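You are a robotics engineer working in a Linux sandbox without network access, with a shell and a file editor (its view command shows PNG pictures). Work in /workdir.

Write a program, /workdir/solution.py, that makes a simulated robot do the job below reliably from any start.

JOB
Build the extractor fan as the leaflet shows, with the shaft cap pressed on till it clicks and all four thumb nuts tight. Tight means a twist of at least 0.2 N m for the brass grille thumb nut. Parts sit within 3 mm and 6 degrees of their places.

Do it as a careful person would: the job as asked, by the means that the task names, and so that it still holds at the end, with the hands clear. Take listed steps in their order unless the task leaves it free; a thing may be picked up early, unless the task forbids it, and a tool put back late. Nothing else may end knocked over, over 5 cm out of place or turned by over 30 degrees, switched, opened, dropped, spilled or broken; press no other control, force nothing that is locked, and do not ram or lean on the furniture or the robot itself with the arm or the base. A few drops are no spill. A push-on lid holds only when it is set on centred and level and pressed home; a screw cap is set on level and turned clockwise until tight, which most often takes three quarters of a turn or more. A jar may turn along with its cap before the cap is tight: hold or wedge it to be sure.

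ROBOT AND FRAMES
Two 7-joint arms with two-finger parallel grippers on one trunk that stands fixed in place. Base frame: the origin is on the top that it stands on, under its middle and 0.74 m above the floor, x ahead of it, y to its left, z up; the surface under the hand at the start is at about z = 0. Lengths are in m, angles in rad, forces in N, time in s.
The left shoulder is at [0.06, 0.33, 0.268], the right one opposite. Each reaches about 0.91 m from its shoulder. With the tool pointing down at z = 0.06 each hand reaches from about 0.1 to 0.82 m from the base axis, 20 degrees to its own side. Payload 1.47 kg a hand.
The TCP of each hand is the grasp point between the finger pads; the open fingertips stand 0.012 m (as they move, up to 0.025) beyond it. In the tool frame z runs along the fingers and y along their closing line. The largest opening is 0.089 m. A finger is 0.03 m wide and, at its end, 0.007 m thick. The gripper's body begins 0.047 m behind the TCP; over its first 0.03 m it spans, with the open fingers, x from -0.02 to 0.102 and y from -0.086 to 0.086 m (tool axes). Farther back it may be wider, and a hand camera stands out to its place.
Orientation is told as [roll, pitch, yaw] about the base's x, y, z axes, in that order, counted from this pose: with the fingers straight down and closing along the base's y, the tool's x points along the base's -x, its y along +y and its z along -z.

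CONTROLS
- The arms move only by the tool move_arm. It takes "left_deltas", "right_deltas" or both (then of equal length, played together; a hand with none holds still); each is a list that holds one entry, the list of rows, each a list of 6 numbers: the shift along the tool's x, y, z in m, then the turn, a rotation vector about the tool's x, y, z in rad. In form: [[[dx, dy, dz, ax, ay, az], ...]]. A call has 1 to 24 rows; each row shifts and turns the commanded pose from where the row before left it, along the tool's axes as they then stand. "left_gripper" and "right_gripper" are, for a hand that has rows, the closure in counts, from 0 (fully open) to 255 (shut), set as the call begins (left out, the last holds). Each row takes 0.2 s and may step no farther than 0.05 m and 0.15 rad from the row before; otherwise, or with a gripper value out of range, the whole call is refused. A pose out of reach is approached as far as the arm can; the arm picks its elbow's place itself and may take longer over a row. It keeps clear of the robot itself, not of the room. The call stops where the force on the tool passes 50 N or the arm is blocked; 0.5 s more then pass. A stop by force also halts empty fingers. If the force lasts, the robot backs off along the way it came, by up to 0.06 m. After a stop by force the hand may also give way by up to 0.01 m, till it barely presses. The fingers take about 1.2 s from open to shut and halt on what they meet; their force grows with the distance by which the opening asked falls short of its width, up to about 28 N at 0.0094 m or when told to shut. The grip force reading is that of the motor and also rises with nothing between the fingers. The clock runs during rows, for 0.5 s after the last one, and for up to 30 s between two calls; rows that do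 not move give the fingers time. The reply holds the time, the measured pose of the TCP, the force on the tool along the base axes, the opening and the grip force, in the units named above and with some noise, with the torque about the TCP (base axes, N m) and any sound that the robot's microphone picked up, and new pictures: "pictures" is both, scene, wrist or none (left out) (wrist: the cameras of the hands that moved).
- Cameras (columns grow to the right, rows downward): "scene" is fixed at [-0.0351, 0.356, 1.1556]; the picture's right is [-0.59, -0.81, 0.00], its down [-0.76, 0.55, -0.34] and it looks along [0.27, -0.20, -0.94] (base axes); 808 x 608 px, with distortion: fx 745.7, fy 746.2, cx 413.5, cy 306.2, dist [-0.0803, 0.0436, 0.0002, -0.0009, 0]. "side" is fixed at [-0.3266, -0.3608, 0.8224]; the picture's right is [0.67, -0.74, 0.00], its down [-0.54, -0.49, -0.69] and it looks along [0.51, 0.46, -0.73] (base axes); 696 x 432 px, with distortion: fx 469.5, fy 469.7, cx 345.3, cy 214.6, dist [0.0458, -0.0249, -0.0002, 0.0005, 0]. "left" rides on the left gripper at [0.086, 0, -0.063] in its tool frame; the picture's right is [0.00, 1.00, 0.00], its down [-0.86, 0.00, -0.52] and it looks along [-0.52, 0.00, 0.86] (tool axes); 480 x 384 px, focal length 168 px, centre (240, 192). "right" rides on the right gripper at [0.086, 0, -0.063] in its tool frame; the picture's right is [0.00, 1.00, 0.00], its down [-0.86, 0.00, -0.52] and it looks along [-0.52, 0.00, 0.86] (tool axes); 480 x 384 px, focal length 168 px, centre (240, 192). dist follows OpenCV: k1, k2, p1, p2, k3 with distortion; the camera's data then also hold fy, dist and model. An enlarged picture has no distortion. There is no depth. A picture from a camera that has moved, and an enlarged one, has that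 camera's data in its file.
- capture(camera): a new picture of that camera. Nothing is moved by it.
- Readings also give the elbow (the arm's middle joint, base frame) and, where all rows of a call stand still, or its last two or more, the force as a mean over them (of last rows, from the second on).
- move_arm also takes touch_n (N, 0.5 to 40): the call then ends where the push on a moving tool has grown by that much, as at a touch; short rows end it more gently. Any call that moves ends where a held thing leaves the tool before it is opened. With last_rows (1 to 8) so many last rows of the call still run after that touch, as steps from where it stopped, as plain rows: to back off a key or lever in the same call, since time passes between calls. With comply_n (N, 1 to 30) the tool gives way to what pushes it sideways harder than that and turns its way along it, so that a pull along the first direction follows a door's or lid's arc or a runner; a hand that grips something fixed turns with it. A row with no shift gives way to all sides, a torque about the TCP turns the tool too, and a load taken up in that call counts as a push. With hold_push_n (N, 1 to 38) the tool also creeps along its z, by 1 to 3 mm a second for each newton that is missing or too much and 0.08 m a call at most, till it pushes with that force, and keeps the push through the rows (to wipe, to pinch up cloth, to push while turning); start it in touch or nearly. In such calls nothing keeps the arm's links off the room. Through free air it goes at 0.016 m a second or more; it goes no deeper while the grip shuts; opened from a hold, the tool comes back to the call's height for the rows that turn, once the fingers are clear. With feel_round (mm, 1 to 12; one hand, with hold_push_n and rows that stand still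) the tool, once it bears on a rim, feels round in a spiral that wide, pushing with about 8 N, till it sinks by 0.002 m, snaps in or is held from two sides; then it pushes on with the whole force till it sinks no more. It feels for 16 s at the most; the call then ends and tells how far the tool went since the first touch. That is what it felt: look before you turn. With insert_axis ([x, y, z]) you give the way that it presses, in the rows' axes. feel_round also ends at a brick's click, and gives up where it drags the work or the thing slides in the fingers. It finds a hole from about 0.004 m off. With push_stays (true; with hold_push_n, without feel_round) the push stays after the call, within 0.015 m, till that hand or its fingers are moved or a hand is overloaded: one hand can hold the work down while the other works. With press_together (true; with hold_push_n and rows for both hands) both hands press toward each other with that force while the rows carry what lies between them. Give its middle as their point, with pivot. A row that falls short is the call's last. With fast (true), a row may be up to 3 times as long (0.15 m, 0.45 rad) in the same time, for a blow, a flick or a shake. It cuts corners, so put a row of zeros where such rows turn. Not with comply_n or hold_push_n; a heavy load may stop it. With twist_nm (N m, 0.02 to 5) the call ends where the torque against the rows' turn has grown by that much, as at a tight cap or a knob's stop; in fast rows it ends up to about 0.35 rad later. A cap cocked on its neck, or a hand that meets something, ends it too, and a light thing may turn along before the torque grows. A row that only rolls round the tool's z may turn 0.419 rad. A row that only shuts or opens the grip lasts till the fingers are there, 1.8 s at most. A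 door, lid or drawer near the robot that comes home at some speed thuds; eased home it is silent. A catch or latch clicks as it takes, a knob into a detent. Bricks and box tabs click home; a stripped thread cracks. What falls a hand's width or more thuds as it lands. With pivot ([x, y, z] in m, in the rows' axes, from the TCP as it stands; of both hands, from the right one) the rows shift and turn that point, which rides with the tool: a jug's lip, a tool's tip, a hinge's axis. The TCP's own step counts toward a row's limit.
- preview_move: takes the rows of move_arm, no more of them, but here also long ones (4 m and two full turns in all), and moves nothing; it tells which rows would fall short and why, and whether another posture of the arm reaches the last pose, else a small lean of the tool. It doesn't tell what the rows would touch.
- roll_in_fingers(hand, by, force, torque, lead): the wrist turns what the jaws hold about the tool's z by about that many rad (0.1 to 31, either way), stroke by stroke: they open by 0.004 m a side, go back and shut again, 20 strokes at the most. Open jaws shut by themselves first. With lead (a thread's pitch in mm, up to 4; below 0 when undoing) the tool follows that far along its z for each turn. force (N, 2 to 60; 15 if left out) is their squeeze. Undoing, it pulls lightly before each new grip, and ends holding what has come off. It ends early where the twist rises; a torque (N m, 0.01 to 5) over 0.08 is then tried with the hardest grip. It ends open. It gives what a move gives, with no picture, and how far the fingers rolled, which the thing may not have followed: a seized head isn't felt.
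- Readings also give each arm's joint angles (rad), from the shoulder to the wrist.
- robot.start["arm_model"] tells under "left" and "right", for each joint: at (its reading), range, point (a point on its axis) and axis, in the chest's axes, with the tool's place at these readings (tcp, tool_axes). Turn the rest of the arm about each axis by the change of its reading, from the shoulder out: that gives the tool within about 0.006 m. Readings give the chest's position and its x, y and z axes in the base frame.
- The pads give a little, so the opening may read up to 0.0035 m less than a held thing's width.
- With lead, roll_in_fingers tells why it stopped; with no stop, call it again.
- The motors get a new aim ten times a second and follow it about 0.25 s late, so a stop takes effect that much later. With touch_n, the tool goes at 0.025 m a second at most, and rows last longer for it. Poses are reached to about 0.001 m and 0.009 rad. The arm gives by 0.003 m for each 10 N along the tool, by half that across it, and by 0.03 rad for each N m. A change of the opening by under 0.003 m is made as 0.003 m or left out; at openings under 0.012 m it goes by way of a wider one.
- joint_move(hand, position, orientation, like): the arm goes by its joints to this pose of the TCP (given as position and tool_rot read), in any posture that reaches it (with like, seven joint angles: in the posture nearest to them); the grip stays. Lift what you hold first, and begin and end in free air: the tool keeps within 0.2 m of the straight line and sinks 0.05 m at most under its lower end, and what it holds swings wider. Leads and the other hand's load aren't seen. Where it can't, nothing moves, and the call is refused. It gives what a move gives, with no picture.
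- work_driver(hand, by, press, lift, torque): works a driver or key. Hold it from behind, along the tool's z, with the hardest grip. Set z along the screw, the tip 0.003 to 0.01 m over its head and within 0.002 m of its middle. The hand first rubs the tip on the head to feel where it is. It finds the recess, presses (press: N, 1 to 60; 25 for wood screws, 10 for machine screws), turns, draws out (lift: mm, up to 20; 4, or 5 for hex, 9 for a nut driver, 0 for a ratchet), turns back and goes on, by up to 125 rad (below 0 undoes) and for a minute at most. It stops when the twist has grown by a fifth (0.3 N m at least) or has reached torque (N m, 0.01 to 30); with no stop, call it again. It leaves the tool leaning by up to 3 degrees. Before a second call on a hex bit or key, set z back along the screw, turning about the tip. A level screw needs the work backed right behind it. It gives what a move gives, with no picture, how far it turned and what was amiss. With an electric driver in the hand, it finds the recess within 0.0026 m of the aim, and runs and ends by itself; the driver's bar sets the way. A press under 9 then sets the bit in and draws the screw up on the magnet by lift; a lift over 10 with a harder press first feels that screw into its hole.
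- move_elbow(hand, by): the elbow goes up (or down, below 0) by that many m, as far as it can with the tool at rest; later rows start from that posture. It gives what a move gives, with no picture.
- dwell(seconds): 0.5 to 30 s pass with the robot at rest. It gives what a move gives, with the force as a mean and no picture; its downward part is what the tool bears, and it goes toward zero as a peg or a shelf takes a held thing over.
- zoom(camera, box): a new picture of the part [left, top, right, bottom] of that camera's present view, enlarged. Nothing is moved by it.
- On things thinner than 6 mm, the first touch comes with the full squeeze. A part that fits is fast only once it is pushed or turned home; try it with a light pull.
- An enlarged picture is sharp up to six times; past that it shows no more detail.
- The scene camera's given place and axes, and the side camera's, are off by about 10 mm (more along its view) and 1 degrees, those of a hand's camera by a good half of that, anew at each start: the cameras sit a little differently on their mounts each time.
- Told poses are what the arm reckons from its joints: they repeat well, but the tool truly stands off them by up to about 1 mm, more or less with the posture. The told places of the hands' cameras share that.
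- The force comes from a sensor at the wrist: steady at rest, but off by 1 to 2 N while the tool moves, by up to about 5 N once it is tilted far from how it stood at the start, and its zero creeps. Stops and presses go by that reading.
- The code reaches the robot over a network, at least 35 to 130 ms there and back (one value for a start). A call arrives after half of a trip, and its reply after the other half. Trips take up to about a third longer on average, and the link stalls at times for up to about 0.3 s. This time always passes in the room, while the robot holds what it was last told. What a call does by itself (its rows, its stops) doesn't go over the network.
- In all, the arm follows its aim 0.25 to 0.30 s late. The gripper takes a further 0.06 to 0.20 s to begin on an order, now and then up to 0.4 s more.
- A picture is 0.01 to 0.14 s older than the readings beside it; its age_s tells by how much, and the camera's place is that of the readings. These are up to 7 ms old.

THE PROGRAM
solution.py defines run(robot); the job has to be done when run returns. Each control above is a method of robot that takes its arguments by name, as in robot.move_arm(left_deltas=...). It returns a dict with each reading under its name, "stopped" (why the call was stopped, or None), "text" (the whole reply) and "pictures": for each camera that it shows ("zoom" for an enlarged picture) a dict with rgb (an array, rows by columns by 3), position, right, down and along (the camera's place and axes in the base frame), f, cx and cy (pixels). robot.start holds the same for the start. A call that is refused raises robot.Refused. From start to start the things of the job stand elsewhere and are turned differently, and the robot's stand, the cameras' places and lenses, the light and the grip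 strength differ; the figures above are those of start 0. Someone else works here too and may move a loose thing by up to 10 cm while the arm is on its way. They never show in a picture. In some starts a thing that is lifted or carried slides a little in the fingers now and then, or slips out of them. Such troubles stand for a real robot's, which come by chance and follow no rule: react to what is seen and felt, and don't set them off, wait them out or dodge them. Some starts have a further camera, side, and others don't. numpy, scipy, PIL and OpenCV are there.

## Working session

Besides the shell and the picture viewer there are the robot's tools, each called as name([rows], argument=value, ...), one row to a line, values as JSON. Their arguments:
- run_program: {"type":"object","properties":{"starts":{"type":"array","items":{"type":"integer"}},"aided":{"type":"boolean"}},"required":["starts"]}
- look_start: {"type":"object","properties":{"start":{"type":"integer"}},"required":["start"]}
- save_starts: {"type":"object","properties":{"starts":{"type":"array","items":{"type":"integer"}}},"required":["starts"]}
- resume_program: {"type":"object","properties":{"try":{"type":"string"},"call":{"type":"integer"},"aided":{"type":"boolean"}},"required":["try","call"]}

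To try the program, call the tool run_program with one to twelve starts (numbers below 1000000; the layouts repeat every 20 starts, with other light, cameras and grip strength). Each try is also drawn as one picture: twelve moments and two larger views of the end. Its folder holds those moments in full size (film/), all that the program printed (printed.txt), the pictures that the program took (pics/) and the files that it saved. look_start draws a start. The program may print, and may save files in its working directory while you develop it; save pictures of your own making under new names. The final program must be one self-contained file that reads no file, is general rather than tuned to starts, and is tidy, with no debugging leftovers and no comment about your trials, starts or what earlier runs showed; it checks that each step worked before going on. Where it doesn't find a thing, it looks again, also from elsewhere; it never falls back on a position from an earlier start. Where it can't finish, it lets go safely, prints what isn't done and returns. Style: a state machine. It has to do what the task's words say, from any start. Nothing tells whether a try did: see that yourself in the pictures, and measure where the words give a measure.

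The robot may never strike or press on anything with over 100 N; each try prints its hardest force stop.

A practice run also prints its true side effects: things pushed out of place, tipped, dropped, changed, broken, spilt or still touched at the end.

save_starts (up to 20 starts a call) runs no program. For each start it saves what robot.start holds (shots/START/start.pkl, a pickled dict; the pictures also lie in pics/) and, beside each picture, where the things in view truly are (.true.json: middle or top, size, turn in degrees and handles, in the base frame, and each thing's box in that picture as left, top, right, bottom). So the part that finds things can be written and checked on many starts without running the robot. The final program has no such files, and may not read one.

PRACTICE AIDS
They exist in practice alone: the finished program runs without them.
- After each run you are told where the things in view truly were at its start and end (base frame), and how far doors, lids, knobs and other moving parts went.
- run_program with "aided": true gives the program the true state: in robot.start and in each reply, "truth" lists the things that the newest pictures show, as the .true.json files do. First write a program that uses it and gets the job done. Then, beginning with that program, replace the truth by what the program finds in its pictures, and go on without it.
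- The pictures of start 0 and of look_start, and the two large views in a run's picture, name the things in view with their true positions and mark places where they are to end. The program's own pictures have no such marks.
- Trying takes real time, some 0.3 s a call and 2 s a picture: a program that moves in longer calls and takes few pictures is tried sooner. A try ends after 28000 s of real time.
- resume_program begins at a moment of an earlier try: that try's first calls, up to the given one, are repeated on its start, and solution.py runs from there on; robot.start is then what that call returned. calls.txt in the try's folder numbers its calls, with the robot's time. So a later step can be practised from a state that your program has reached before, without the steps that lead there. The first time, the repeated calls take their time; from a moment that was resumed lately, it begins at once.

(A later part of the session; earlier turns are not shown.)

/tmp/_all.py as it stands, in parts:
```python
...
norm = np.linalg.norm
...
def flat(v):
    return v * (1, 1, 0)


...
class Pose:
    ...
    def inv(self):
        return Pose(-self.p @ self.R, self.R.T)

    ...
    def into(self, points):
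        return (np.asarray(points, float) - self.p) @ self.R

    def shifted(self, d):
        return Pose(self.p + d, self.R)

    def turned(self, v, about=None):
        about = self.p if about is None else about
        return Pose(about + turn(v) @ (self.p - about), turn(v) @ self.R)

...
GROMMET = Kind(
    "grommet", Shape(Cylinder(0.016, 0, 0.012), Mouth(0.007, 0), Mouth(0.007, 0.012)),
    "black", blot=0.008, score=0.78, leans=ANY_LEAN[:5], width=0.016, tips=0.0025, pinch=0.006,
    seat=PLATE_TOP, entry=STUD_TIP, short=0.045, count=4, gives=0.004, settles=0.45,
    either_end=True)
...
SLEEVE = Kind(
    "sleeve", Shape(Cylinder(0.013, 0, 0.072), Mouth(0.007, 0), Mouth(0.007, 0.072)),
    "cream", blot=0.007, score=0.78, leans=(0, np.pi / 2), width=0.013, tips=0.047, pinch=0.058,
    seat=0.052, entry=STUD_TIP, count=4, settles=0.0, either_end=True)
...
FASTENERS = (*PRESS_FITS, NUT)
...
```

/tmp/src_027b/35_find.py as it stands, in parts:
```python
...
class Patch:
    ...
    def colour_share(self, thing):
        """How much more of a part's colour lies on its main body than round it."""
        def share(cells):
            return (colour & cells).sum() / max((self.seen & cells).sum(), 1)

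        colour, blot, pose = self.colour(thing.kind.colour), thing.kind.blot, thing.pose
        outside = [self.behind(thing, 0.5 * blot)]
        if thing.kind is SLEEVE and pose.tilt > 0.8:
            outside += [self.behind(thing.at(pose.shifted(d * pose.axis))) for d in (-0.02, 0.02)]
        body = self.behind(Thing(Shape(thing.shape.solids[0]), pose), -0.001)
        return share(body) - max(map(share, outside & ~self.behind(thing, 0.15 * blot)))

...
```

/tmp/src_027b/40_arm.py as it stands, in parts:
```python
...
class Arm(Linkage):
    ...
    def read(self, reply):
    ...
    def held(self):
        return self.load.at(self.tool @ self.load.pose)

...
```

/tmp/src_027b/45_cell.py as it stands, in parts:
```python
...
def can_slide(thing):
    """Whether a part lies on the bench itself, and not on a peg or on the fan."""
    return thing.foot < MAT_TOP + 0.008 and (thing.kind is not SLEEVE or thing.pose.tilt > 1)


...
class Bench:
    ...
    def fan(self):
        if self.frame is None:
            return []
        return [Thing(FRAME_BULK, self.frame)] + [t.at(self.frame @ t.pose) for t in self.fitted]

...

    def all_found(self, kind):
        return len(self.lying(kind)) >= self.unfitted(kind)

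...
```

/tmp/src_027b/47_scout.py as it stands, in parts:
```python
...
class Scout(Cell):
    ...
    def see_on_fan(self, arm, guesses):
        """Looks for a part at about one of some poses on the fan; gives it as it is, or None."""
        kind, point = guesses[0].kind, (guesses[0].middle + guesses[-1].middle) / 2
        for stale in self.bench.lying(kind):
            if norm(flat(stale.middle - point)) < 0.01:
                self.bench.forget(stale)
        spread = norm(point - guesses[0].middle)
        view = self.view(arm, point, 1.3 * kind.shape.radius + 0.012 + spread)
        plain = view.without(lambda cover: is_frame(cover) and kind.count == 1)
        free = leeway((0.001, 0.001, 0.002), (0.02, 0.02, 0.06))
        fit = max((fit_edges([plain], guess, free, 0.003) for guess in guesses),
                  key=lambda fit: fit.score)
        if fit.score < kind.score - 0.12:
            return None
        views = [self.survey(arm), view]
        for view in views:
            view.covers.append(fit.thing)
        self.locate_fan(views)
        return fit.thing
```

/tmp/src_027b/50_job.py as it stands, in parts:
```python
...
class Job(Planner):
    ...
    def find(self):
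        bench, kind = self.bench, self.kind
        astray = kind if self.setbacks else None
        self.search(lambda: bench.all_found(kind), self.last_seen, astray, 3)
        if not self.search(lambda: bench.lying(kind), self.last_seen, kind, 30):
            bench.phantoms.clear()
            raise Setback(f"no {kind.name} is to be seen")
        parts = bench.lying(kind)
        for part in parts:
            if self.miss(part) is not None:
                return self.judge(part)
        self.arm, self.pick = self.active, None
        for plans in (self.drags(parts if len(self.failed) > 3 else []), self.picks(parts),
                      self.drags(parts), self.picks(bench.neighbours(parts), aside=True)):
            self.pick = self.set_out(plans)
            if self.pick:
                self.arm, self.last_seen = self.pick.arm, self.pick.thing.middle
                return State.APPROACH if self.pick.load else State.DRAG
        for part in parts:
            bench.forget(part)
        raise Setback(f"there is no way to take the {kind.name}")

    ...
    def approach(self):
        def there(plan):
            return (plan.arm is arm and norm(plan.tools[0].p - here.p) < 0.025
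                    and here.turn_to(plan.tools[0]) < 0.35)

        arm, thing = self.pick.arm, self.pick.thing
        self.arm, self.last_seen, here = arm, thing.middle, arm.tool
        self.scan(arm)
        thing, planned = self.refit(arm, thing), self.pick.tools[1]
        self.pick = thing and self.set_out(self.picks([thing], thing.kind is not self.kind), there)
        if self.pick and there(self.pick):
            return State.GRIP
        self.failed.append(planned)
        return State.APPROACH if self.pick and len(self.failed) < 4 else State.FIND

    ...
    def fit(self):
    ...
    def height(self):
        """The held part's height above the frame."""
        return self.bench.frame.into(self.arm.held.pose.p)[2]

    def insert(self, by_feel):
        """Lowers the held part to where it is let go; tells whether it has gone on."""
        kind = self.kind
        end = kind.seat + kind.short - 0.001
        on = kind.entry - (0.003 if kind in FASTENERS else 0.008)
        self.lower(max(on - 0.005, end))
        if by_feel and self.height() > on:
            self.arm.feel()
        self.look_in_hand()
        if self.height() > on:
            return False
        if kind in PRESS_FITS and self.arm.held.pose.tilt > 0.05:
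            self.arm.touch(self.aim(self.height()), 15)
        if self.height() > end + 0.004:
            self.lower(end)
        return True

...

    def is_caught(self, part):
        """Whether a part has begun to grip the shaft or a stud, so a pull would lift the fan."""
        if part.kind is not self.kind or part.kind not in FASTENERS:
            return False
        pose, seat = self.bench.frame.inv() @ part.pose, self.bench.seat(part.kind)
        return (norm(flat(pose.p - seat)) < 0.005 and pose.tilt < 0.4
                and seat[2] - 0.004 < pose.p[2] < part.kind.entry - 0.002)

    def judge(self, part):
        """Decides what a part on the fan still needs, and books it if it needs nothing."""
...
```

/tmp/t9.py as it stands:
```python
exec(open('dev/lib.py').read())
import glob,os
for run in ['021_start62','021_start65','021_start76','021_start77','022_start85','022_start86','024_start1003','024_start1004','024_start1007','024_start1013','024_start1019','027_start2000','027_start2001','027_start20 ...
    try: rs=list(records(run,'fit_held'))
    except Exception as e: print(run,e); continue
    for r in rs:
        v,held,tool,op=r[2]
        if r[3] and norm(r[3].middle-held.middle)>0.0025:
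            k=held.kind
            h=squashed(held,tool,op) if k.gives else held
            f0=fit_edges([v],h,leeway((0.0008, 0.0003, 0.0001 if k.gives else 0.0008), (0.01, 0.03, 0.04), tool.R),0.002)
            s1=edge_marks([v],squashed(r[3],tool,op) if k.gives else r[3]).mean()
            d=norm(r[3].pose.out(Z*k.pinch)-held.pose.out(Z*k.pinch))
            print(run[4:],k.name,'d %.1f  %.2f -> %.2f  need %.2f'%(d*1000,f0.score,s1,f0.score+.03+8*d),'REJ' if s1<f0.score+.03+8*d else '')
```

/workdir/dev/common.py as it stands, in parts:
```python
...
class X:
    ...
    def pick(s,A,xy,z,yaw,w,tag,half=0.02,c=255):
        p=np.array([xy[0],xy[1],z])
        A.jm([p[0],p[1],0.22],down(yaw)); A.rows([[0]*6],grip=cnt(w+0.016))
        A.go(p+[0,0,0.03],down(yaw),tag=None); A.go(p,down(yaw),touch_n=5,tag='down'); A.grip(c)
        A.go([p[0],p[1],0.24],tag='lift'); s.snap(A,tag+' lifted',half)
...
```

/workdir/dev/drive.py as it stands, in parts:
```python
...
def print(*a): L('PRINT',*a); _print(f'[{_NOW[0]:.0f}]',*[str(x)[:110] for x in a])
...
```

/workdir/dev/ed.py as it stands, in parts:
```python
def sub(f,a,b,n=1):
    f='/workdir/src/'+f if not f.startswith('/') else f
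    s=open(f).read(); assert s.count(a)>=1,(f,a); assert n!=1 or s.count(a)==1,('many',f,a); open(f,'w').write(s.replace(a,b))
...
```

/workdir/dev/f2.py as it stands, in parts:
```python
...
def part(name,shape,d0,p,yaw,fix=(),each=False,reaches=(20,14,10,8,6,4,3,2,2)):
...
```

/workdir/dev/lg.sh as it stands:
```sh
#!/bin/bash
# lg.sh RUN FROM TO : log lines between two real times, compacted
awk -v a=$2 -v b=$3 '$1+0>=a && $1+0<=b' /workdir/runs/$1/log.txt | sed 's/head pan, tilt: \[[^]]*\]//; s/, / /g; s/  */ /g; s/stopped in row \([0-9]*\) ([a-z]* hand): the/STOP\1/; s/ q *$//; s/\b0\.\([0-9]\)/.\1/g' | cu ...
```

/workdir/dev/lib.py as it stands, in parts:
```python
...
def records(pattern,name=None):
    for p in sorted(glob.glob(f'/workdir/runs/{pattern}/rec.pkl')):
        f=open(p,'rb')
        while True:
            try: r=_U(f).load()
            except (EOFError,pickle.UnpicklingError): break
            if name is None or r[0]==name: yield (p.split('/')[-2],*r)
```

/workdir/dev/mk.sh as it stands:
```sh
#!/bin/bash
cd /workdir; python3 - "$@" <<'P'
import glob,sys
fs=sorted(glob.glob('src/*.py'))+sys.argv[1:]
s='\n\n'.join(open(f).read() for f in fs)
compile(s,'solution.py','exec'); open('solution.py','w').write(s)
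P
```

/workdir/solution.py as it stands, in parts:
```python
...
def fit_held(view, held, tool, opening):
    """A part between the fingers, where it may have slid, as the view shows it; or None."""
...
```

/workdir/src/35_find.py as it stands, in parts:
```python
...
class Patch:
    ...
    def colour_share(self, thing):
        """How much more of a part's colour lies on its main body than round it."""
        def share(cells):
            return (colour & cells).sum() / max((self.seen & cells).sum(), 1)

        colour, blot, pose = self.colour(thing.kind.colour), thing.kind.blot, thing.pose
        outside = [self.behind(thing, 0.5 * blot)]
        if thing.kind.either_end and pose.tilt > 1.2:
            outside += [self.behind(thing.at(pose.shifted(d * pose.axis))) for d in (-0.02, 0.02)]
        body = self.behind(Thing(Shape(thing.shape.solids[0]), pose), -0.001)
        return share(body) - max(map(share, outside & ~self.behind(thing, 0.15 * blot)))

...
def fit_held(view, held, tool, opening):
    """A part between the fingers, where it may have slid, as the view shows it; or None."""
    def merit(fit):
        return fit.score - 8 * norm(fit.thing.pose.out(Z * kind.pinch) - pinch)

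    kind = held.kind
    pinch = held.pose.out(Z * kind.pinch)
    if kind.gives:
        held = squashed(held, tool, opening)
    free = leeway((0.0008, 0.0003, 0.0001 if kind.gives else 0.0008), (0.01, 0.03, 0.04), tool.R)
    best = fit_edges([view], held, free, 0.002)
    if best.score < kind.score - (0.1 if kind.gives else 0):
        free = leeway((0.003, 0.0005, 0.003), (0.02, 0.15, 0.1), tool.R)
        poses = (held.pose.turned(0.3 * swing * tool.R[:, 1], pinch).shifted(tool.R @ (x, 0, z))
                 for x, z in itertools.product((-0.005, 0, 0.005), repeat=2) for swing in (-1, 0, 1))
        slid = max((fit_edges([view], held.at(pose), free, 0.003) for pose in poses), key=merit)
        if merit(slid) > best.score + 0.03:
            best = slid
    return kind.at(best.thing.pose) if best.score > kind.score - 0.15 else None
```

```bash
cd /workdir && python3 - <<'E'
exec(open('dev/ed.py').read())
sub('35_find.py','if thing.kind.either_end and pose.tilt > 1.2:','if thing.kind is SLEEVE and pose.tilt > 0.8:')
sub('35_find.py','''        poses = (held.pose.turned(0.3 * swing * tool.R[:, 1], pinch).shifted(tool.R @ (x, 0, z))
                 for x, z in itertools.product((-0.005, 0, 0.005), repeat=2) for swing in (-1, 0, 1))
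''','''        poses = (held.pose.turned(0.3 * swing * tool.R[:, 1], pinch)
                 .shifted(0.005 * tool.R @ (x, 0, z))
                 for x, z, swing in itertools.product((-1, 0, 1), repeat=3))
''')
sub('47_scout.py','        if fit.score < kind.score - 0.12:\n            return None\n        views','        if fit.score < (0.8 if kind is GROMMET else kind.score - 0.12):\n            return None\n        views')
sub('50_job.py','''                return self.judge(part)
        self.arm, self.pick = self.active, None
''','''                return self.judge(part)
        parts = list(filter(bench.is_on_fan, parts)) or parts
        self.arm, self.pick = self.active, None
''')
sub('50_job.py','''                self.arm, self.last_seen = self.pick.arm, self.pick.thing.middle
                return''','''                self.arm = self.pick.arm
                self.last_seen = self.last_seen if self.setbacks else self.pick.thing.middle
                return''')
sub('50_job.py','''        self.arm, self.last_seen, here = arm, thing.middle, arm.tool
''','''        self.arm, here = arm, arm.tool
''')
sub('45_cell.py','''    def all_found(self, kind):''','''    def is_on_fan(self, thing):
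        return not can_slide(thing) and norm(flat(thing.middle - self.frame.p)) < 0.11

    def all_found(self, kind):''')
sub('50_job.py','''        if self.height() > on:
            return False
''','''        if self.height() > on or not self.is_in_line(self.arm.held):
            return False
''')
sub('50_job.py','''    def is_caught(self, part):
        """Whether a part has begun to grip the shaft or a stud, so a pull would lift the fan."""
        if part.kind is not self.kind or part.kind not in FASTENERS:
            return False
        pose, seat = self.bench.frame.inv() @ part.pose, self.bench.seat(part.kind)
        return (norm(flat(pose.p - seat)) < 0.005 and pose.tilt < 0.4
                and seat[2] - 0.004 < pose.p[2] < part.kind.entry - 0.002)
''','''    def is_in_line(self, part):
        """Whether a part is over its seat, rather than beside it."""
        return norm(flat(self.bench.frame.into(part.pose.p) - self.bench.seat(part.kind))) < 0.005

    def is_caught(self, part):
        """Whether a part has begun to grip the shaft or a stud, so a pull would lift the fan."""
        kind, pose = part.kind, self.bench.frame.inv() @ part.pose
        return (kind is self.kind and kind in FASTENERS and self.is_in_line(part)
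                and pose.tilt < 0.4 and kind.seat - 0.004 < pose.p[2] < kind.entry - 0.002)
''')
E
awk 'length>100' src/*.py; cat src/40_arm.py
```

```text
# ---------------------------------------------------------------- the arms

FULL_OPENING = 0.0888
PALM = -0.0463
CAMERA = Pose((0.086, 0, -0.063), np.array([Y, (-0.8565, 0, -0.5162), (-0.5162, 0, 0.8565)]).T)
CAMERA_CASE = Shape(Box((0.062, -0.025, -0.10), (0.106, 0.025, -0.046)),
                    Box((0.03, -0.015, -0.15), (0.09, 0.015, -0.09)))
LINK_MARGIN = 0.012
GIVE = 0.00045          # how far the arm gives along the tool, per newton
STILL = [0.0] * 6
LOST = "left the tool"
OUT_OF_REACH = "the pose is out of its reach"


class Setback(Exception):
    """A step did not work out."""


def fingertip(opening):
    """How far beyond the TCP the fingertips stand."""
    return np.sqrt(0.055 ** 2 - (opening / 2 - 0.0089) ** 2) - 0.030


@functools.lru_cache(None)
def gripper(opening):
    tip, inner = fingertip(opening), opening / 2
    fingers = [Box((-half, side * y0, tip - z0), (half, side * (inner + thick), tip - z1))
               for half, y0, thick, z0, z1 in ((0.016, inner, 0.0095, 0, 0.022),
                                               (0.016, inner, 0.018, 0.022, 0.042),
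                                               (0.02, min(inner, 0.03), 0.041, 0.042, 0.095))
               for side in (-1, 1)]
    return Shape(*fingers, Box((-0.021, -0.04, -0.08), (0.04, 0.04, PALM)),
                 Cylinder(0.08, -0.15, -0.077), Box((-0.052, -0.022, -0.12), (0, 0.022, -0.078)))


def folded(bearing, bend, roll):
    """A posture with the upper arm upright and the hand hanging from the forearm."""
    return vec(bearing, -0.15, 0, bend, 0, 3.2 - bend, roll)


class Linkage:
    """An arm's kinematics and its bulk, as balls. A posture is a list of seven joint angles."""

    def __init__(self, start, hand):
        model = start["arm_model"][hand]
        chest = Pose(start["chest position"], np.array(start["chest axes"]).T)
        self.side = 1 if hand == "left" else -1
        self.known, self.limits = np.array(model["at"]), np.array(model["range"])
        self.pivots, self.axes = chest.out(model["point"]), unit(model["axis"] @ chest.R.T)
        self.tcp = chest @ Pose(model["tcp"], np.array(model["tool_axes"]).T)
        self.shoulder = self.pivots[0]
        balls = [(link, a + t * (b - a), r) for link, a, b, r in self.capsules()
                 for t in np.linspace(0, 1, 2 + int(norm(b - a) / 0.04))]
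        self.link, self.centres, self.radii = (np.array(column) for column in zip(*balls))
        foot = flat(self.shoulder)[:2]
        self.stand = Thing(Shape(Cylinder(0.096, 0, 0.32, foot), Cylinder(0.128, 0, 0.012, foot),
                                 Box((-0.085, -0.04, 0), (0, 0.04, 0.06), Pose(np.r_[foot, 0]))))

    def capsules(self):
        _, lateral, upper, hinge, fore, cross, flange = -self.side * self.axes
        s, e, w, f = self.pivots[[1, 3, 4, 6]]
        knee = w - 0.245 * fore
        chains = ((2, 0.048, s + 0.03 * lateral, s + 0.09 * lateral,
                   s + 0.08 * lateral + 0.09 * upper, s + 0.16 * upper),
                  (3, 0.047, s + 0.16 * upper, e + 0.035 * hinge, e - 0.08 * hinge),
                  (4, 0.045, e - 0.08 * hinge, knee - 0.07 * hinge, knee, w - 0.16 * fore),
                  (5, 0.035, w - 0.14 * fore, w - 0.06 * fore - 0.06 * cross, w - 0.06 * cross),
                  (6, 0.041, w - 0.05 * cross, w + 0.01 * cross, f - 0.12 * flange, f))
        return [(link, a, b, r) for link, r, *ends in chains for a, b in zip(ends, ends[1:])]

    def links(self, posture):
        """How each link has turned and shifted from where the model gives it."""
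        turns, shifts = [np.eye(3)], [np.zeros(3)]
        for pivot, axis, by in zip(self.pivots, self.axes, posture - self.known):
            joint = turn(axis * by)
            shifts.append(shifts[-1] + turns[-1] @ (pivot - joint @ pivot))
            turns.append(turns[-1] @ joint)
        return np.array(turns), np.array(shifts)

    def tool_at(self, posture):
        turns, shifts = self.links(posture)
        return Pose(shifts[7], turns[7]) @ self.tcp

    def balls(self, posture):
        turns, shifts = self.links(posture)
        return np.einsum("nij,nj->ni", turns[self.link], self.centres) + shifts[self.link]

    def steer(self, posture, goal, moving=np.ones(7), stride=0.15):
        """Moves the joints as little as it can to bring the tool straight to a pose."""
        for _ in range(45):
            turns, shifts = self.links(posture)
            tool = Pose(shifts[7], turns[7]) @ self.tcp
            error = np.r_[goal.p - tool.p, turn_of(goal.R @ tool.R.T)]
            if norm(error) < 3e-4:
                return posture
            axes = np.einsum("nij,nj->ni", turns[:7], self.axes)
            pivots = np.einsum("nij,nj->ni", turns[:7], self.pivots) + shifts[:7]
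            J = np.hstack([np.cross(axes, tool.p - pivots), axes]).T * moving
            step = J.T @ np.linalg.solve(J @ J.T + 1e-4 * np.eye(6), error)
            posture = posture + step / max(1, np.abs(step).max() / stride)
        return None

    def allows(self, posture, spare=0.06):
        return posture is not None and bool(
            ((posture > self.limits[:, 0] + spare) & (posture < self.limits[:, 1] - spare)).all())

    def follow(self, posture, goal):
        """The posture in which a straight move to a pose ends, or None."""
        posture = self.steer(posture, goal)
        return posture if self.allows(posture) else None

    def postures(self, goal):
        """Postures that reach a pose, with the elbow first upright and then swung aside."""
        wrist = goal.p - 0.25 * goal.axis - self.shoulder
        bearing = -self.side * np.arctan2(wrist[1], wrist[0])
        for swivel in (0, 0.7, -0.7, 1.4, -1.4):
            seed = vec(bearing - swivel, 0, swivel, 1.3, 0, 1.3, 0)
            x = goal.R[:, 0] @ self.tool_at(seed).R
            seed[6] = -self.side * np.arctan2(x[1], x[0])
            posture = self.steer(seed, goal, vec(1, 1, 0, 1, 1, 1, 1), 0.4)
            if posture is None and swivel == 0:
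                return
            if posture is not None:
                posture[::2] = wrap(posture[::2])
                if self.allows(posture):
                    yield posture


def hand_at(tool, opening, load=None):
    """The things that ride with the tool; a load's pose counts from the tool."""
    hand = [Thing(gripper(round(opening * 2, 3) / 2), tool), Thing(CAMERA_CASE, tool)]
    return hand + ([load.at(tool @ load.pose)] if load else [])


def are_alike(a, b):
    """Whether two tool poses lie over about the same spot and are turned about the same way."""
    return norm(flat(a.p - b.p)) < 0.05 and norm(a.R - b.R) < 0.6


def likeness(tool, poses):
    """How many of some poses are like a tool's; one that is only near it counts for a quarter."""
    return sum(norm(flat(pose.p - tool.p)) < 0.05 for pose in poses) / 4 + 0.75 * sum(
        are_alike(pose, tool) for pose in poses)


class Arm(Linkage):
    """An arm with its latest readings, its motions and its camera."""

    def __init__(self, robot, hand):
        super().__init__(robot.start, hand)
        self.robot, self.hand = robot, hand
        self.load, self.mount, self.gains, self.snaps = None, Pose(), np.ones(3), 0
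        self.refusals = []      # the tool poses to which the robot has lately declined to go
        self.trail = deque(maxlen=12)       # the postures by which it has come
        self.read(robot.start)

    def read(self, reply):
        def reading(name):
            return np.array(reply[f"{self.hand}_{name}"], float)

        axes = Rotation.from_euler("xyz", reading("tool_rot")).as_matrix() @ TOOL_DOWN
        self.tool, self.posture = Pose(reading("position"), axes), reading("joint angles")
        self.force, self.torque = reading("wrist_force"), reading("torque")
        self.opening = float(np.clip(reading("width"), 0, FULL_OPENING))
        self.stopped = reply.get("stopped") or ""
        self.snaps += "snap" in reply.get("text", "")
        self.fell_short = "out of reach" in reply.get("text", "")

    @property
    def held(self):
        return self.load.at(self.tool @ self.load.pose)

    @property
    def camera(self):
        return self.tool @ CAMERA @ self.mount

    def bulk(self, posture=None):
        """The arm's links and its hand as things."""
        tool = self.tool if posture is None else self.tool_at(posture)
        balls = self.balls(self.posture if posture is None else posture)
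        return [Thing(Shape(Balls(balls, self.radii)))] + hand_at(tool, self.opening, self.load)

    def swept(self, run):
        return [thing for posture in run for thing in self.bulk(posture)]

    def link_room(self, posture, obstacles, enough=0.03):
        """The room that the links have, from the obstacles and from the hand and the stand."""
        balls, radii = self.balls(posture), self.radii + LINK_MARGIN
        hand = hand_at(self.tool_at(posture), self.opening)
        inner, outer = self.link <= 3, self.link >= 5
        return min(*(thing.room(balls, radii, enough) for thing in obstacles),
                   *(thing.room(balls[inner], radii[inner], enough) for thing in hand),
                   (cdist(balls[inner], balls[outer]) - radii[inner, None] - radii[outer]).min(),
                   self.stand.room(balls[outer], radii[outer], enough))

    def room(self, posture, obstacles, enough=0.03):
        hand = hand_at(self.tool_at(posture), self.opening, self.load)
        return min(least_gap(hand, obstacles + [self.stand], enough),
                   self.link_room(posture, obstacles, enough))

    def way_is_free(self, a, b, obstacles, margin):
        """Whether the joints can go evenly from one posture to another."""
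        shares = np.linspace(0, 1, 3 + int(np.abs(b - a) @ (9, 9, 6, 7, 4, 4, 2.5)))[1:-1]
        start, end = self.tool_at(a).p, self.tool_at(b).p
        for share in shares[np.argsort(np.abs(shares - 0.5))]:
            posture = a + share * (b - a)
            p = self.tool_at(posture).p
            if (norm(p - start - share * (end - start)) > 0.15
                    or p[2] < min(start[2], end[2]) - 0.03
                    or self.room(posture, obstacles) < margin):
                return False
        return True

    def legs(self, a, b):
        """The stops on a way of the joints, so close that the tool's lean changes evenly.

        A joint move may stray far from the even way if the lean would swing out on it.
        """
        ups = np.array([Z @ self.tool_at(posture).R for posture in np.linspace(a, b, 5)])
        if norm(ups - unit(np.linspace(ups[0], ups[-1], 5)), axis=1).max() < 0.08:
            return [b]
        return self.legs(a, (a + b) / 2) + self.legs((a + b) / 2, b)

    def route(self, goal, obstacles):
        """The postures by which the arm can get to a goal posture, or None."""
        here = self.posture
        room_here, room_there = (self.room(end, obstacles) for end in (here, goal))
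        if room_there < -0.002:
            return None
        stops = []
        for height in (0.26, 0.38):
            raised = [self.follow(end, tool.shifted(Z * max(height - tool.p[2], 0)))
                      for end in (here, goal) for tool in [self.tool_at(end)]]
            stops += [posture for posture in raised if posture is not None]
        for share, bend in ((0.5, 1.5), (0.25, 2.3), (0.75, 2.3), (0.5, 2.3)):
            mid = here + share * (goal - here)
            stops.append(vec(mid[0] + mid[2], -0.35, 0, bend, 0, 1.2, mid[6]))
        stops += [folded(bearing, 1.6, end[6]) for bearing in (0.15, 0.7) for end in (here, goal)]
        stops += [folded(end[0] + end[2], 0.9, end[6]) for end in (here, goal)]
        margin = min(0.015, room_here - 0.003, room_there - 0.003)
        path = self.thread(goal, stops, obstacles, margin)
        if not path:
            path = self.thread(goal, stops + list(self.trail), obstacles, min(margin, 0.006))
        return path and [stop for a, b in zip(path, path[1:]) for stop in self.legs(a, b)]

    def thread(self, goal, stops, obstacles, margin):
        """A free way to a goal posture by as few of some stops as may be, or None."""
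        if self.way_is_free(self.posture, goal, obstacles, margin):
            return [self.posture, goal]
        paths = [[self.posture]]
        unreached = {i: stop for i, stop in enumerate(stops) if self.room(stop, obstacles) > margin}
        for path in paths:
            for i, stop in list(unreached.items()):
                if self.way_is_free(path[-1], stop, obstacles, margin):
                    if self.way_is_free(stop, goal, obstacles, margin):
                        return path + [stop, goal]
                    paths.append(path + [unreached.pop(i)])
        return None

    def crowding(self, tool):
        """How far a hand reaches into the room that the robot keeps free round its shoulders."""
        shoulders = self.shoulder[:2] * [[1, 1], [1, -1]]
        apart = cdist(shoulders, tool.out([CAMERA.p, -0.05 * Z])[:, :2])
        return np.maximum((0.106, 0.143) - apart, 0).sum()

    def swing(self, posture, tool):
        angles = Rotation.from_matrix(tool.R @ TOOL_DOWN).as_euler("xyz")
        self.read(self.robot.joint_move(hand=self.hand, position=tool.p.tolist(),
                                        orientation=angles.tolist(), like=posture.tolist()))
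        if not self.stopped:
            self.trail.append(self.posture)

    def play(self, rows, opening=None, **options):
        if opening is not None:
            options[f"{self.hand}_gripper"] = int(round(255 * (1 - opening / FULL_OPENING)))
        rows = [[float(v) for v in row] for row in rows]
        self.read(self.robot.move_arm(**{f"{self.hand}_deltas": [rows]}, **options))

    def grip(self, opening):
        self.play([STILL], opening)

    def line(self, goal, step=0.04, **options):
        """Moves the tool straight to a pose; tells whether nothing stopped it."""
        start = self.tool
        count = 1 + int(max(norm(goal.p - start.p) / step, start.turn_to(goal) / 0.12))
        poses = [start.towards(goal, i / count) for i in range(count + 1)]
        rows = [np.r_[a.into(b.p), turn_of(a.R.T @ b.R)] for a, b in zip(poses, poses[1:])]
        for first in range(0, count, 24):
            self.play(rows[first:first + 24], **options)
            if self.stopped:
                return False
        if self.fell_short and norm(goal.p - self.tool.p) > 0.003:
            self.refusals += [goal] * 2
            self.stopped = OUT_OF_REACH
        return not self.stopped

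    def move(self, goal, **options):
        if not self.line(goal, **options):
            raise Setback(f"the {self.hand} hand was stopped: {self.stopped}")

    def touch(self, goal, force=4):
        """Moves straight to a pose, or till something is felt; gives the distance left."""
        self.line(goal, 0.005, touch_n=force)
        if LOST in self.stopped and self.load:
            raise Setback(f"the {self.load.kind.name} has left the fingers")
        if self.stopped is OUT_OF_REACH:
            raise Setback(f"the {self.hand} hand was stopped: {self.stopped}")
        return norm(goal.p - self.tool.p) if self.stopped else 0.0

    def rise(self, height):
        """Lifts the tool straight up to a height; it leans away from a shoulder in its way."""
        for _ in range(4):
            if self.tool.p[2] < height - 0.005:
                self.line(Pose(flat(self.tool.p) + Z * height, self.tool.R))
                if self.stopped is OUT_OF_REACH:
                    leans = [self.tool.turned(0.2 * axis) for axis in (Z, -Z, X, -X, Y, -Y)]
                    self.line(min(leans, key=self.crowding))

    def nudge(self, shift):
        """Shifts the tool's aim, and rests long enough for a steady force reading."""
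        self.play([np.r_[shift @ self.tool.R, 0, 0, 0], STILL, STILL])

    def push(self, floor, force, home=-1.0):
        """Presses down in small steps, yielding a little to side forces, and then lets up.

        Ends at the floor, at a force, when something snaps in, or with a last firm push once the
        tool is below home. Gives the height reached.
        """
        self.nudge(np.zeros(3))
        zero, snaps = self.force, self.snaps
        start, aim, felt = self.tool.p, self.tool.p, np.zeros(3)
        for _ in range(60):
            if self.tool.p[2] < floor or felt[2] > force - 1 or self.snaps > snaps or self.stopped:
                break
            if self.tool.p[2] < home:
                force = min(force, felt[2] + 12)
            down = np.clip((force - felt[2]) * GIVE / 2, 0.0008, 0.003)
            aside = 0.00012 * felt + 0.6 * (start - self.tool.p)
            shift = np.clip(flat(aside), -0.001, 0.001) - Z * down
            self.nudge(shift)
            aim, felt = aim + shift, self.force - zero
        reached = self.tool.p
        if not self.stopped:
            self.nudge(reached - aim)
        return reached[2]

    def feel(self):
        """Feels round for the way in under a held part, and pushes it on lightly."""
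        down = (-Z @ self.tool.R).tolist()
        self.play([STILL] * 2, feel_round=5, hold_push_n=10, insert_axis=down)

    def wipe(self, shift):
        """Shifts the tool along what it touches, bearing down on that lightly."""
        down, step = (-Z @ self.tool.R).tolist(), shift @ self.tool.R / 12
        self.play([STILL] * 2 + [np.r_[step, 0, 0, 0]] * 12, hold_push_n=5, insert_axis=down)

    def roll(self, by, opening, end, step=0.41, **options):
        """Sets the grip, then rolls the tool about its z and brings it to a place meanwhile.

        Gives the angle by which it has rolled.
        """
        start = self.tool
        count = 1 + int(max(abs(by) / step, norm(end - start.p) / 0.001))
        shift = start.into(end) / count
        rows = [np.r_[shift @ turn(Z * by * i / count), 0, 0, by / count] for i in range(count)]
        self.play([STILL] + rows, opening, **options)
        if self.fell_short:
            self.refusals.append(self.tool.turned(np.copysign(0.5, by) * self.tool.axis))
        return by / 2 + wrap((start.inv() @ self.tool).yaw - by / 2)

    def twist(self, by):
        """Rolls the tool a little; gives the torque that then bears on it."""
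        self.play([[0, 0, 0, 0, 0, by], STILL, STILL])
        return self.torque[2]

    def picture(self, point=None, radius=None):
        """The hand camera's whole picture, or the part of it round a point, enlarged."""
        box = [0, 0, 480, 384]
        if point is not None:
            c = self.camera.into(point)
            depth = max(c[2], 0.03)
            half = np.clip(168 * radius * norm(c) / depth ** 2 / 0.8, 40, 240) * vec(1, 0.8)
            middle = np.clip((240, 192) + 168 * c[:2] / depth, half, (480, 384) - half)
            box = np.r_[middle - half, middle + half].round().astype(int).tolist()
        return self.robot.zoom(camera=self.hand, box=box)["pictures"]["zoom"]
```

```bash
cd /workdir && dev/mk.sh dev/hook.py dev/drive.py && python3 -c "import solution" ; rm -f log.txt rec.pkl; cp solution.py /tmp/solution_028.py; cat dev/drive.py; OMP_NUM_THREADS=1 python3 /tmp/t9.py | grep -c REJ; cat > /tmp/t11.py <<'E'
exec(open('dev/lib.py').read())
for run in ['027_start2006','024_start1007','027_start2012','021_start77','024_start1004']:
    for r in records(run,'fit_held'):
        v,held,tool,op=r[2]
        if r[3] and norm(r[3].middle-held.middle)>0.0025:
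            n=fit_held(v,held,tool,op)
            print(run[4:],held.kind.name,((tool.into(r[3].middle)-tool.into(held.middle))*1000).round(1),n and ((tool.into(n.middle)-tool.into(held.middle))*1000).round(1))
E
OMP_NUM_THREADS=1 python3 /tmp/t11.py
```

```text
spy(None,'fit_held',True)
_rc=recognise
def recognise(v,k,seed):
    r=_rc(v,k,seed); who=sys._getframe(1).f_code.co_name
    if r or who=='refit': L('  recognise',k.name,seed,short(r),vs(r.thing) if r else '')
    if r or who=='refit' or k.colour not in('black','cream'): rec('recognise',(v,k,seed),r)
    return r
for _n in ('see_on_fan','refit'): spy(Scout,_n)
for _n in ('push','touch','roll','twist'): spy(Arm,_n)
_TRUTH=[[]]; _NOW=[0]; _N=[0]
_NAMES={'flap':'flap','motor':'motor','impeller':'impeller','grille':'fan grille','grommet':'grommet','sleeve':'sleeve','cap':'cap','nut':'nut'}
def vs(t):
    T=[x for x in _TRUTH[0] if _NAMES[t.kind.name] in x['name']]
    if not T: return 'no truth'
    x=min(T,key=lambda x:norm(t.middle-x['centre']))
    return f"err{((t.middle-x['centre'])*1000).round(1)} tilt {np.degrees(t.pose.tilt):.0f}/{x['tilt']}"
class _Robot:
    def __init__(s,r): s.r=r; s.start=r.start; s.Refused=r.Refused
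    def __getattr__(s,n):
        f=getattr(s.r,n)
        def g(**k):
            _N[0]+=1
            try: r=f(**k)
            except s.Refused as e: L('    REFUSED',n,str(e)[:200],{a:b for a,b in k.items() if 'deltas' not in a}); raise
            _NOW[0]=r.get('time',_NOW[0])
            if r.get('pictures') and 'truth' in r: _TRUTH[0]=r['truth']
            if n in('move_arm','joint_move'):
                h=k.get('hand') or ('left' if 'left_deltas' in k else 'right')
                extra=[l[:170] for l in r['text'].split('\n') if not l.startswith(('left_','right_','chest','time','head','left joints allow','right joints allow'))]
                L(f'    #{_N[0]} {_NOW[0]}',n[:2],h[0],r[h+'_position'],r[h+'_tool_rot'],'F',r[h+'_wrist_force'],'T',r[h+'_torque'][2],'w',r[h+'_width'],'q',np.round(r[h+'_joint angles'],1).tolist() if n[0]=='j' else '',*extra)
            return r
        return g
_fe=fit_edges; _KEEP=[None]
def fit_edges(views,guess,free,reach):
    r=_fe(views,guess,free,reach); who=sys._getframe(1).f_code.co_name
    if who=='<genexpr>': who=sys._getframe(2).f_code.co_name
    if who in('grip','locate_fan','see_on_fan','fit_from'):
        L('  fit',who,short(r),'moved',((r.thing.middle-guess.middle)*1000).round(1),vs(r.thing) if guess.kind else ''); rec(who,(views,guess,free,reach),r)
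    return r
class Job(Job):
    def sees_load(self,arm):
        old=arm.load.pose; r=super().sees_load(arm); new=arm.load.pose
        L('  in hand',bool(r),((new.p-old.p)*1000).round(1),np.degrees(turn_of(new.R@old.R.T)).round(1),vs(arm.held)); return r
def _wrap(n):
    f=getattr(Job,n)
    def g(self):
        L(f'== {n} {self.kind and self.kind.name} t={_NOW[0]} call={_N[0]}')
        try: r=f(self)
        except Exception as e: L('!! ',repr(e)); raise
        if n in('find','approach') and self.pick and self.pick.load:
            p=self.pick; L('  pick',p.arm.hand,short(p.thing),'pitch',round(angle(p.load.pose.axis,-Z),2),'pinch',(p.load.pose.out(Z*p.thing.kind.pinch)*1000).round(1),p.direct)
        if n=='next_part': rec('state',self.bench.frame,self.bench.loose,self.bench.fitted,self.bench.fixtures[5:],[(a.mount,a.gains) for a in self.arms])
        return r
    setattr(Job,n,g)
for _s in State:
    if _s is not State.DONE: _wrap(_s.name.lower())
_print=print
def print(*a): L('PRINT',*a); _print(f'[{_NOW[0]:.0f}]',*[str(x)[:110] for x in a])
def run(robot):
    try: Job(_Robot(robot)).run()
    except Exception: L(traceback.format_exc()); _print(traceback.format_exc()[-700:])
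    _print('real',round(time.time()-_T0),'sim',_NOW[0])
11
start2006 grommet [ 7.1  1.4 -6.9] [0.2 0.2 0. ]
start2006 grommet [-5.6 -1.2  5.6] [-5.7 -1.2  5.6]
start1007 flap [ 0.3 -0.1  7.2] [ 0.3 -0.   7.2]
start1007 grille [0.1 0.3 6.7] [0.1 0.3 6.7]
start1007 grille [5.6 0.3 2.4] None
start2012 flap [ 1.2 -0.  -7.8] [-0.5 -0.   0. ]
start2012 flap [-1.4 -0.2  8.1] [-1.4 -0.2  8. ]
start77 impeller [ 3.1 -0.2 -0.8] [ 3.4 -0.1 -1. ]
start77 impeller [ 3.   0.1 -1.2] [ 3.3  0.  -1.6]
start77 sleeve [-2.6  1.3  1.8] [-2.4  1.3  1.7]
start77 sleeve [-3.6  0.6 -0. ] [-2.5  0.4 -2.6]
start1004 motor [0.5 0.  5. ] [0.5 0.  4.9]
```

```bash
cd /workdir && t=$(grep -n "in hand True \[ *2.3" runs/024_start1007/log.txt | head -1 | awk '{print $2}'); echo $t; dev/lg.sh 024_start1007 $((t-25)) $((t+45)) 170 | grep -v "fit fit_from" | head -50
```

```text
1544
 1519 #566 661.8 mo r [.5191 -.371 .1406] [.002 -.002 -2.672] F [-.2 .9 -.6] T .01 w .0461
 1521 #567 665.4 mo r [.5194 -.3698 .0646] [-.007 .004 -2.672] F [.0 1.1 -.6] T .01 w .0461
 1522 fit grip grille[ .5198 -.3701 .0089] t0.00 y0.47 s0.91 moved [-.1 -.1 -.1] no truth
 1523 #569 667.2 mo r [.5202 -.3703 .0404] [.002 .0 -2.681] F [-.1 1.0 -.6] T .01 w .0461
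 1523 touch right P[ .5199 -.3702 .0403] -> .0000
 1527 #570 668.6 mo r [.5201 -.3703 .0404] [.002 .0 -2.681] F [-.1 1.1 -.5] T .01 w .034
 1530 #571 670.3 mo r [.5209 -.3703 .2126] [.002 -.002 -2.681] F [.1 .9 -1.2] T .0 w .034
 1531 fit_held v grille[ .5207 -.3705 .1811] t0.00 y0.46 P[ .5209 -.3703 .2126] .0340 -> grille[ .5207 -.3706 .1813] t0.00 y0.45
 1531 in hand True [-.1 .1 -.1] [-.1 0. .4] no truth
 1531 == fit grille t=670.3 call=572
 1535 #573 673.2 jo r [.281 -.0385 .2115] [-.007 -.002 -3.138] F [.0 .7 -1.2] T .0 w .034 q [.9 -.3 .0 2.4 .0 1.0 .9]
 1536 fit_held v grille[ .2807 -.0384 .1802] t0.01 y-.00 P[ .281 -.0385 .2115] .0340 -> grille[ .2807 -.0386 .1735] t0.01 y-.00
 1536 in hand True [.1 .3 6.7] [-0. -.2 -.1] no truth
 1539 #576 675.5 mo r [.3303 -.0399 .2192] [.003 .005 3.14] F [-.1 .7 -1.5] T .01 w .034
 1540 fit_held v grille[ .3303 -.0404 .1812] t0.01 y-.01 P[ .3303 -.0399 .2192] .0340 -> grille[ .3304 -.0405 .1812] t0.00 y-.01
 1540 in hand True [ .1 0. -.1] [.2 .1 0. ] no truth
 1543 #578 677.4 mo r [.3302 -.0388 .1972] [.003 .005 3.14] F [-.3 .8 -.5] T .01 w .0 q STOP5 held thing left the tool; the commanded pose is now the measured one
 1543 !! Setback('the grille has left the fingers')
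 1543 PRINT FIT: the grille has left the fingers
 1543 == recover grille t=677.4 call=578
 1544 fit_held v grille[ .3303 -.0394 .1592] t0.00 y-.01 P[ .3302 -.0388 .1972] .0000 -> grille[ .3326 -.0397 .1574] t0.35 y-.00
 1544 in hand True [2.3 .3 1.8] [ .1 -20.2 -.4] no truth
 1546 #580 679.9 mo r [.3302 -.0388 .1972] [.004 .007 3.14] F [-.1 .9 -.4] T .01 w .0301
 1547 #581 680.7 mo r [.3297 -.039 .216] [.004 .007 3.14] F [.1 .7 -.5] T .0 w .0301
 1547 == find grille t=680.7 call=581
 1548 #582 682.3 jo r [.2777 -.0405 .2396] [.004 .405 -3.138] F [.1 1.0 -.7] T -.06 w .0301 q [1.1 -.5 .0 2.6 -.4 .9 1.3]
 1553 recognise grille [ .3541 -.0405 .109 ] grille[ .3446 -.0532 .0989] t0.02 y-.00 s0.73 no truth
 1554 recognise grille [ .3512 -.0404 .138 ] grille[ .3302 -.0397 .1333] t0.00 y1.57 s0.96 no truth
 1554 pick right grille[ .5199 -.37 .009 ] t0.00 y0.47 pitch .0 pinch [ 0. 0. 18.4] True
 1554 == next_part grille t=682.3 call=584
 1554 == find nut t=682.3 call=584
 1557 #585 687.3 mo r [.278 -.0405 .2395] [.005 .402 -3.138] F [.1 1.1 -.7] T -.06 w .0367
 1559 #586 689.2 jo r [.3743 -.263 .1785] [.143 .131 -3.117] F [-.2 1.0 -.4] T -.01 w .0367 q [.3 -.5 .0 2.7 -.2 .9 .4]
 1560 #587 691.0 jo r [.3081 -.4613 .1289] [.0 .002 3.138] F [.5 .6 -.6] T .01 w .0367 q [-.5 -.5 -.0 2.8 -.0 .8 -.5]
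 1560 pick right nut[ .3086 -.461 0. ] t0.00 y-.00 pitch .0 pinch [ 0. 0. 19.9] True
 1560 == approach nut t=691.0 call=587
 1561 refit right nut[ .3086 -.461 0. ] t0.00 y-.00 -> nut[ .3092 -.4618 0. ] t0.00 y0.00
 1561 pick right nut[ .3092 -.4618 0. ] t0.00 y0.00 pitch .0 pinch [ 0. 0. 19.9] True
 1561 == grip nut t=691.0 call=589
 1562 #590 692.4 mo r [.3092 -.4611 .1287] [.002 .0 -3.136] F [.1 .6 -.6] T .0 w .0367
 1564 #591 696.0 mo r [.3089 -.4618 .0537] [.0 -.002 3.138] F [.1 1.0 -.3] T .01 w .0367
 1565 fit grip nut[ .3096 -.4617 .0002] t0.00 y0.00 s0.94 moved [.3 .1 .2] no truth
 1566 #593 697.7 mo r [.3102 -.4621 .0294] [.0 .005 -3.136] F [.0 .8 -.2] T .0 w .0367
 1566 touch right P[ .3095 -.4617 .0291] -> .0000
 1567 #594 699.1 mo r [.31 -.462 .0293] [.0 .005 -3.136] F [-.1 .8 -.5] T .0 w .0236
 1570 #595 700.7 mo r [.3102 -.4621 .21] [.0 .003 -3.136] F [.2 .8 -.8] T .0 w .0236
 1570 fit_held v nut[ .3098 -.4621 .1809] t0.00 y0.01 P[ .3102 -.4621 .21 ] .0236 -> nut[ .3096 -.4628 .1807] t0.01 y0.01
 1570 in hand True [-.2 .7 .2] [ .3 -.2 -0. ] no truth
 1570 == fit nut t=700.7 call=596
 1574 #597 703.5 jo r [.3388 .0192 .2103] [.004 .002 3.136] F [-.1 .6 -.8] T .0 w .0236 q [.8 -.1 .1 2.2 .0 1.0 .9]
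```

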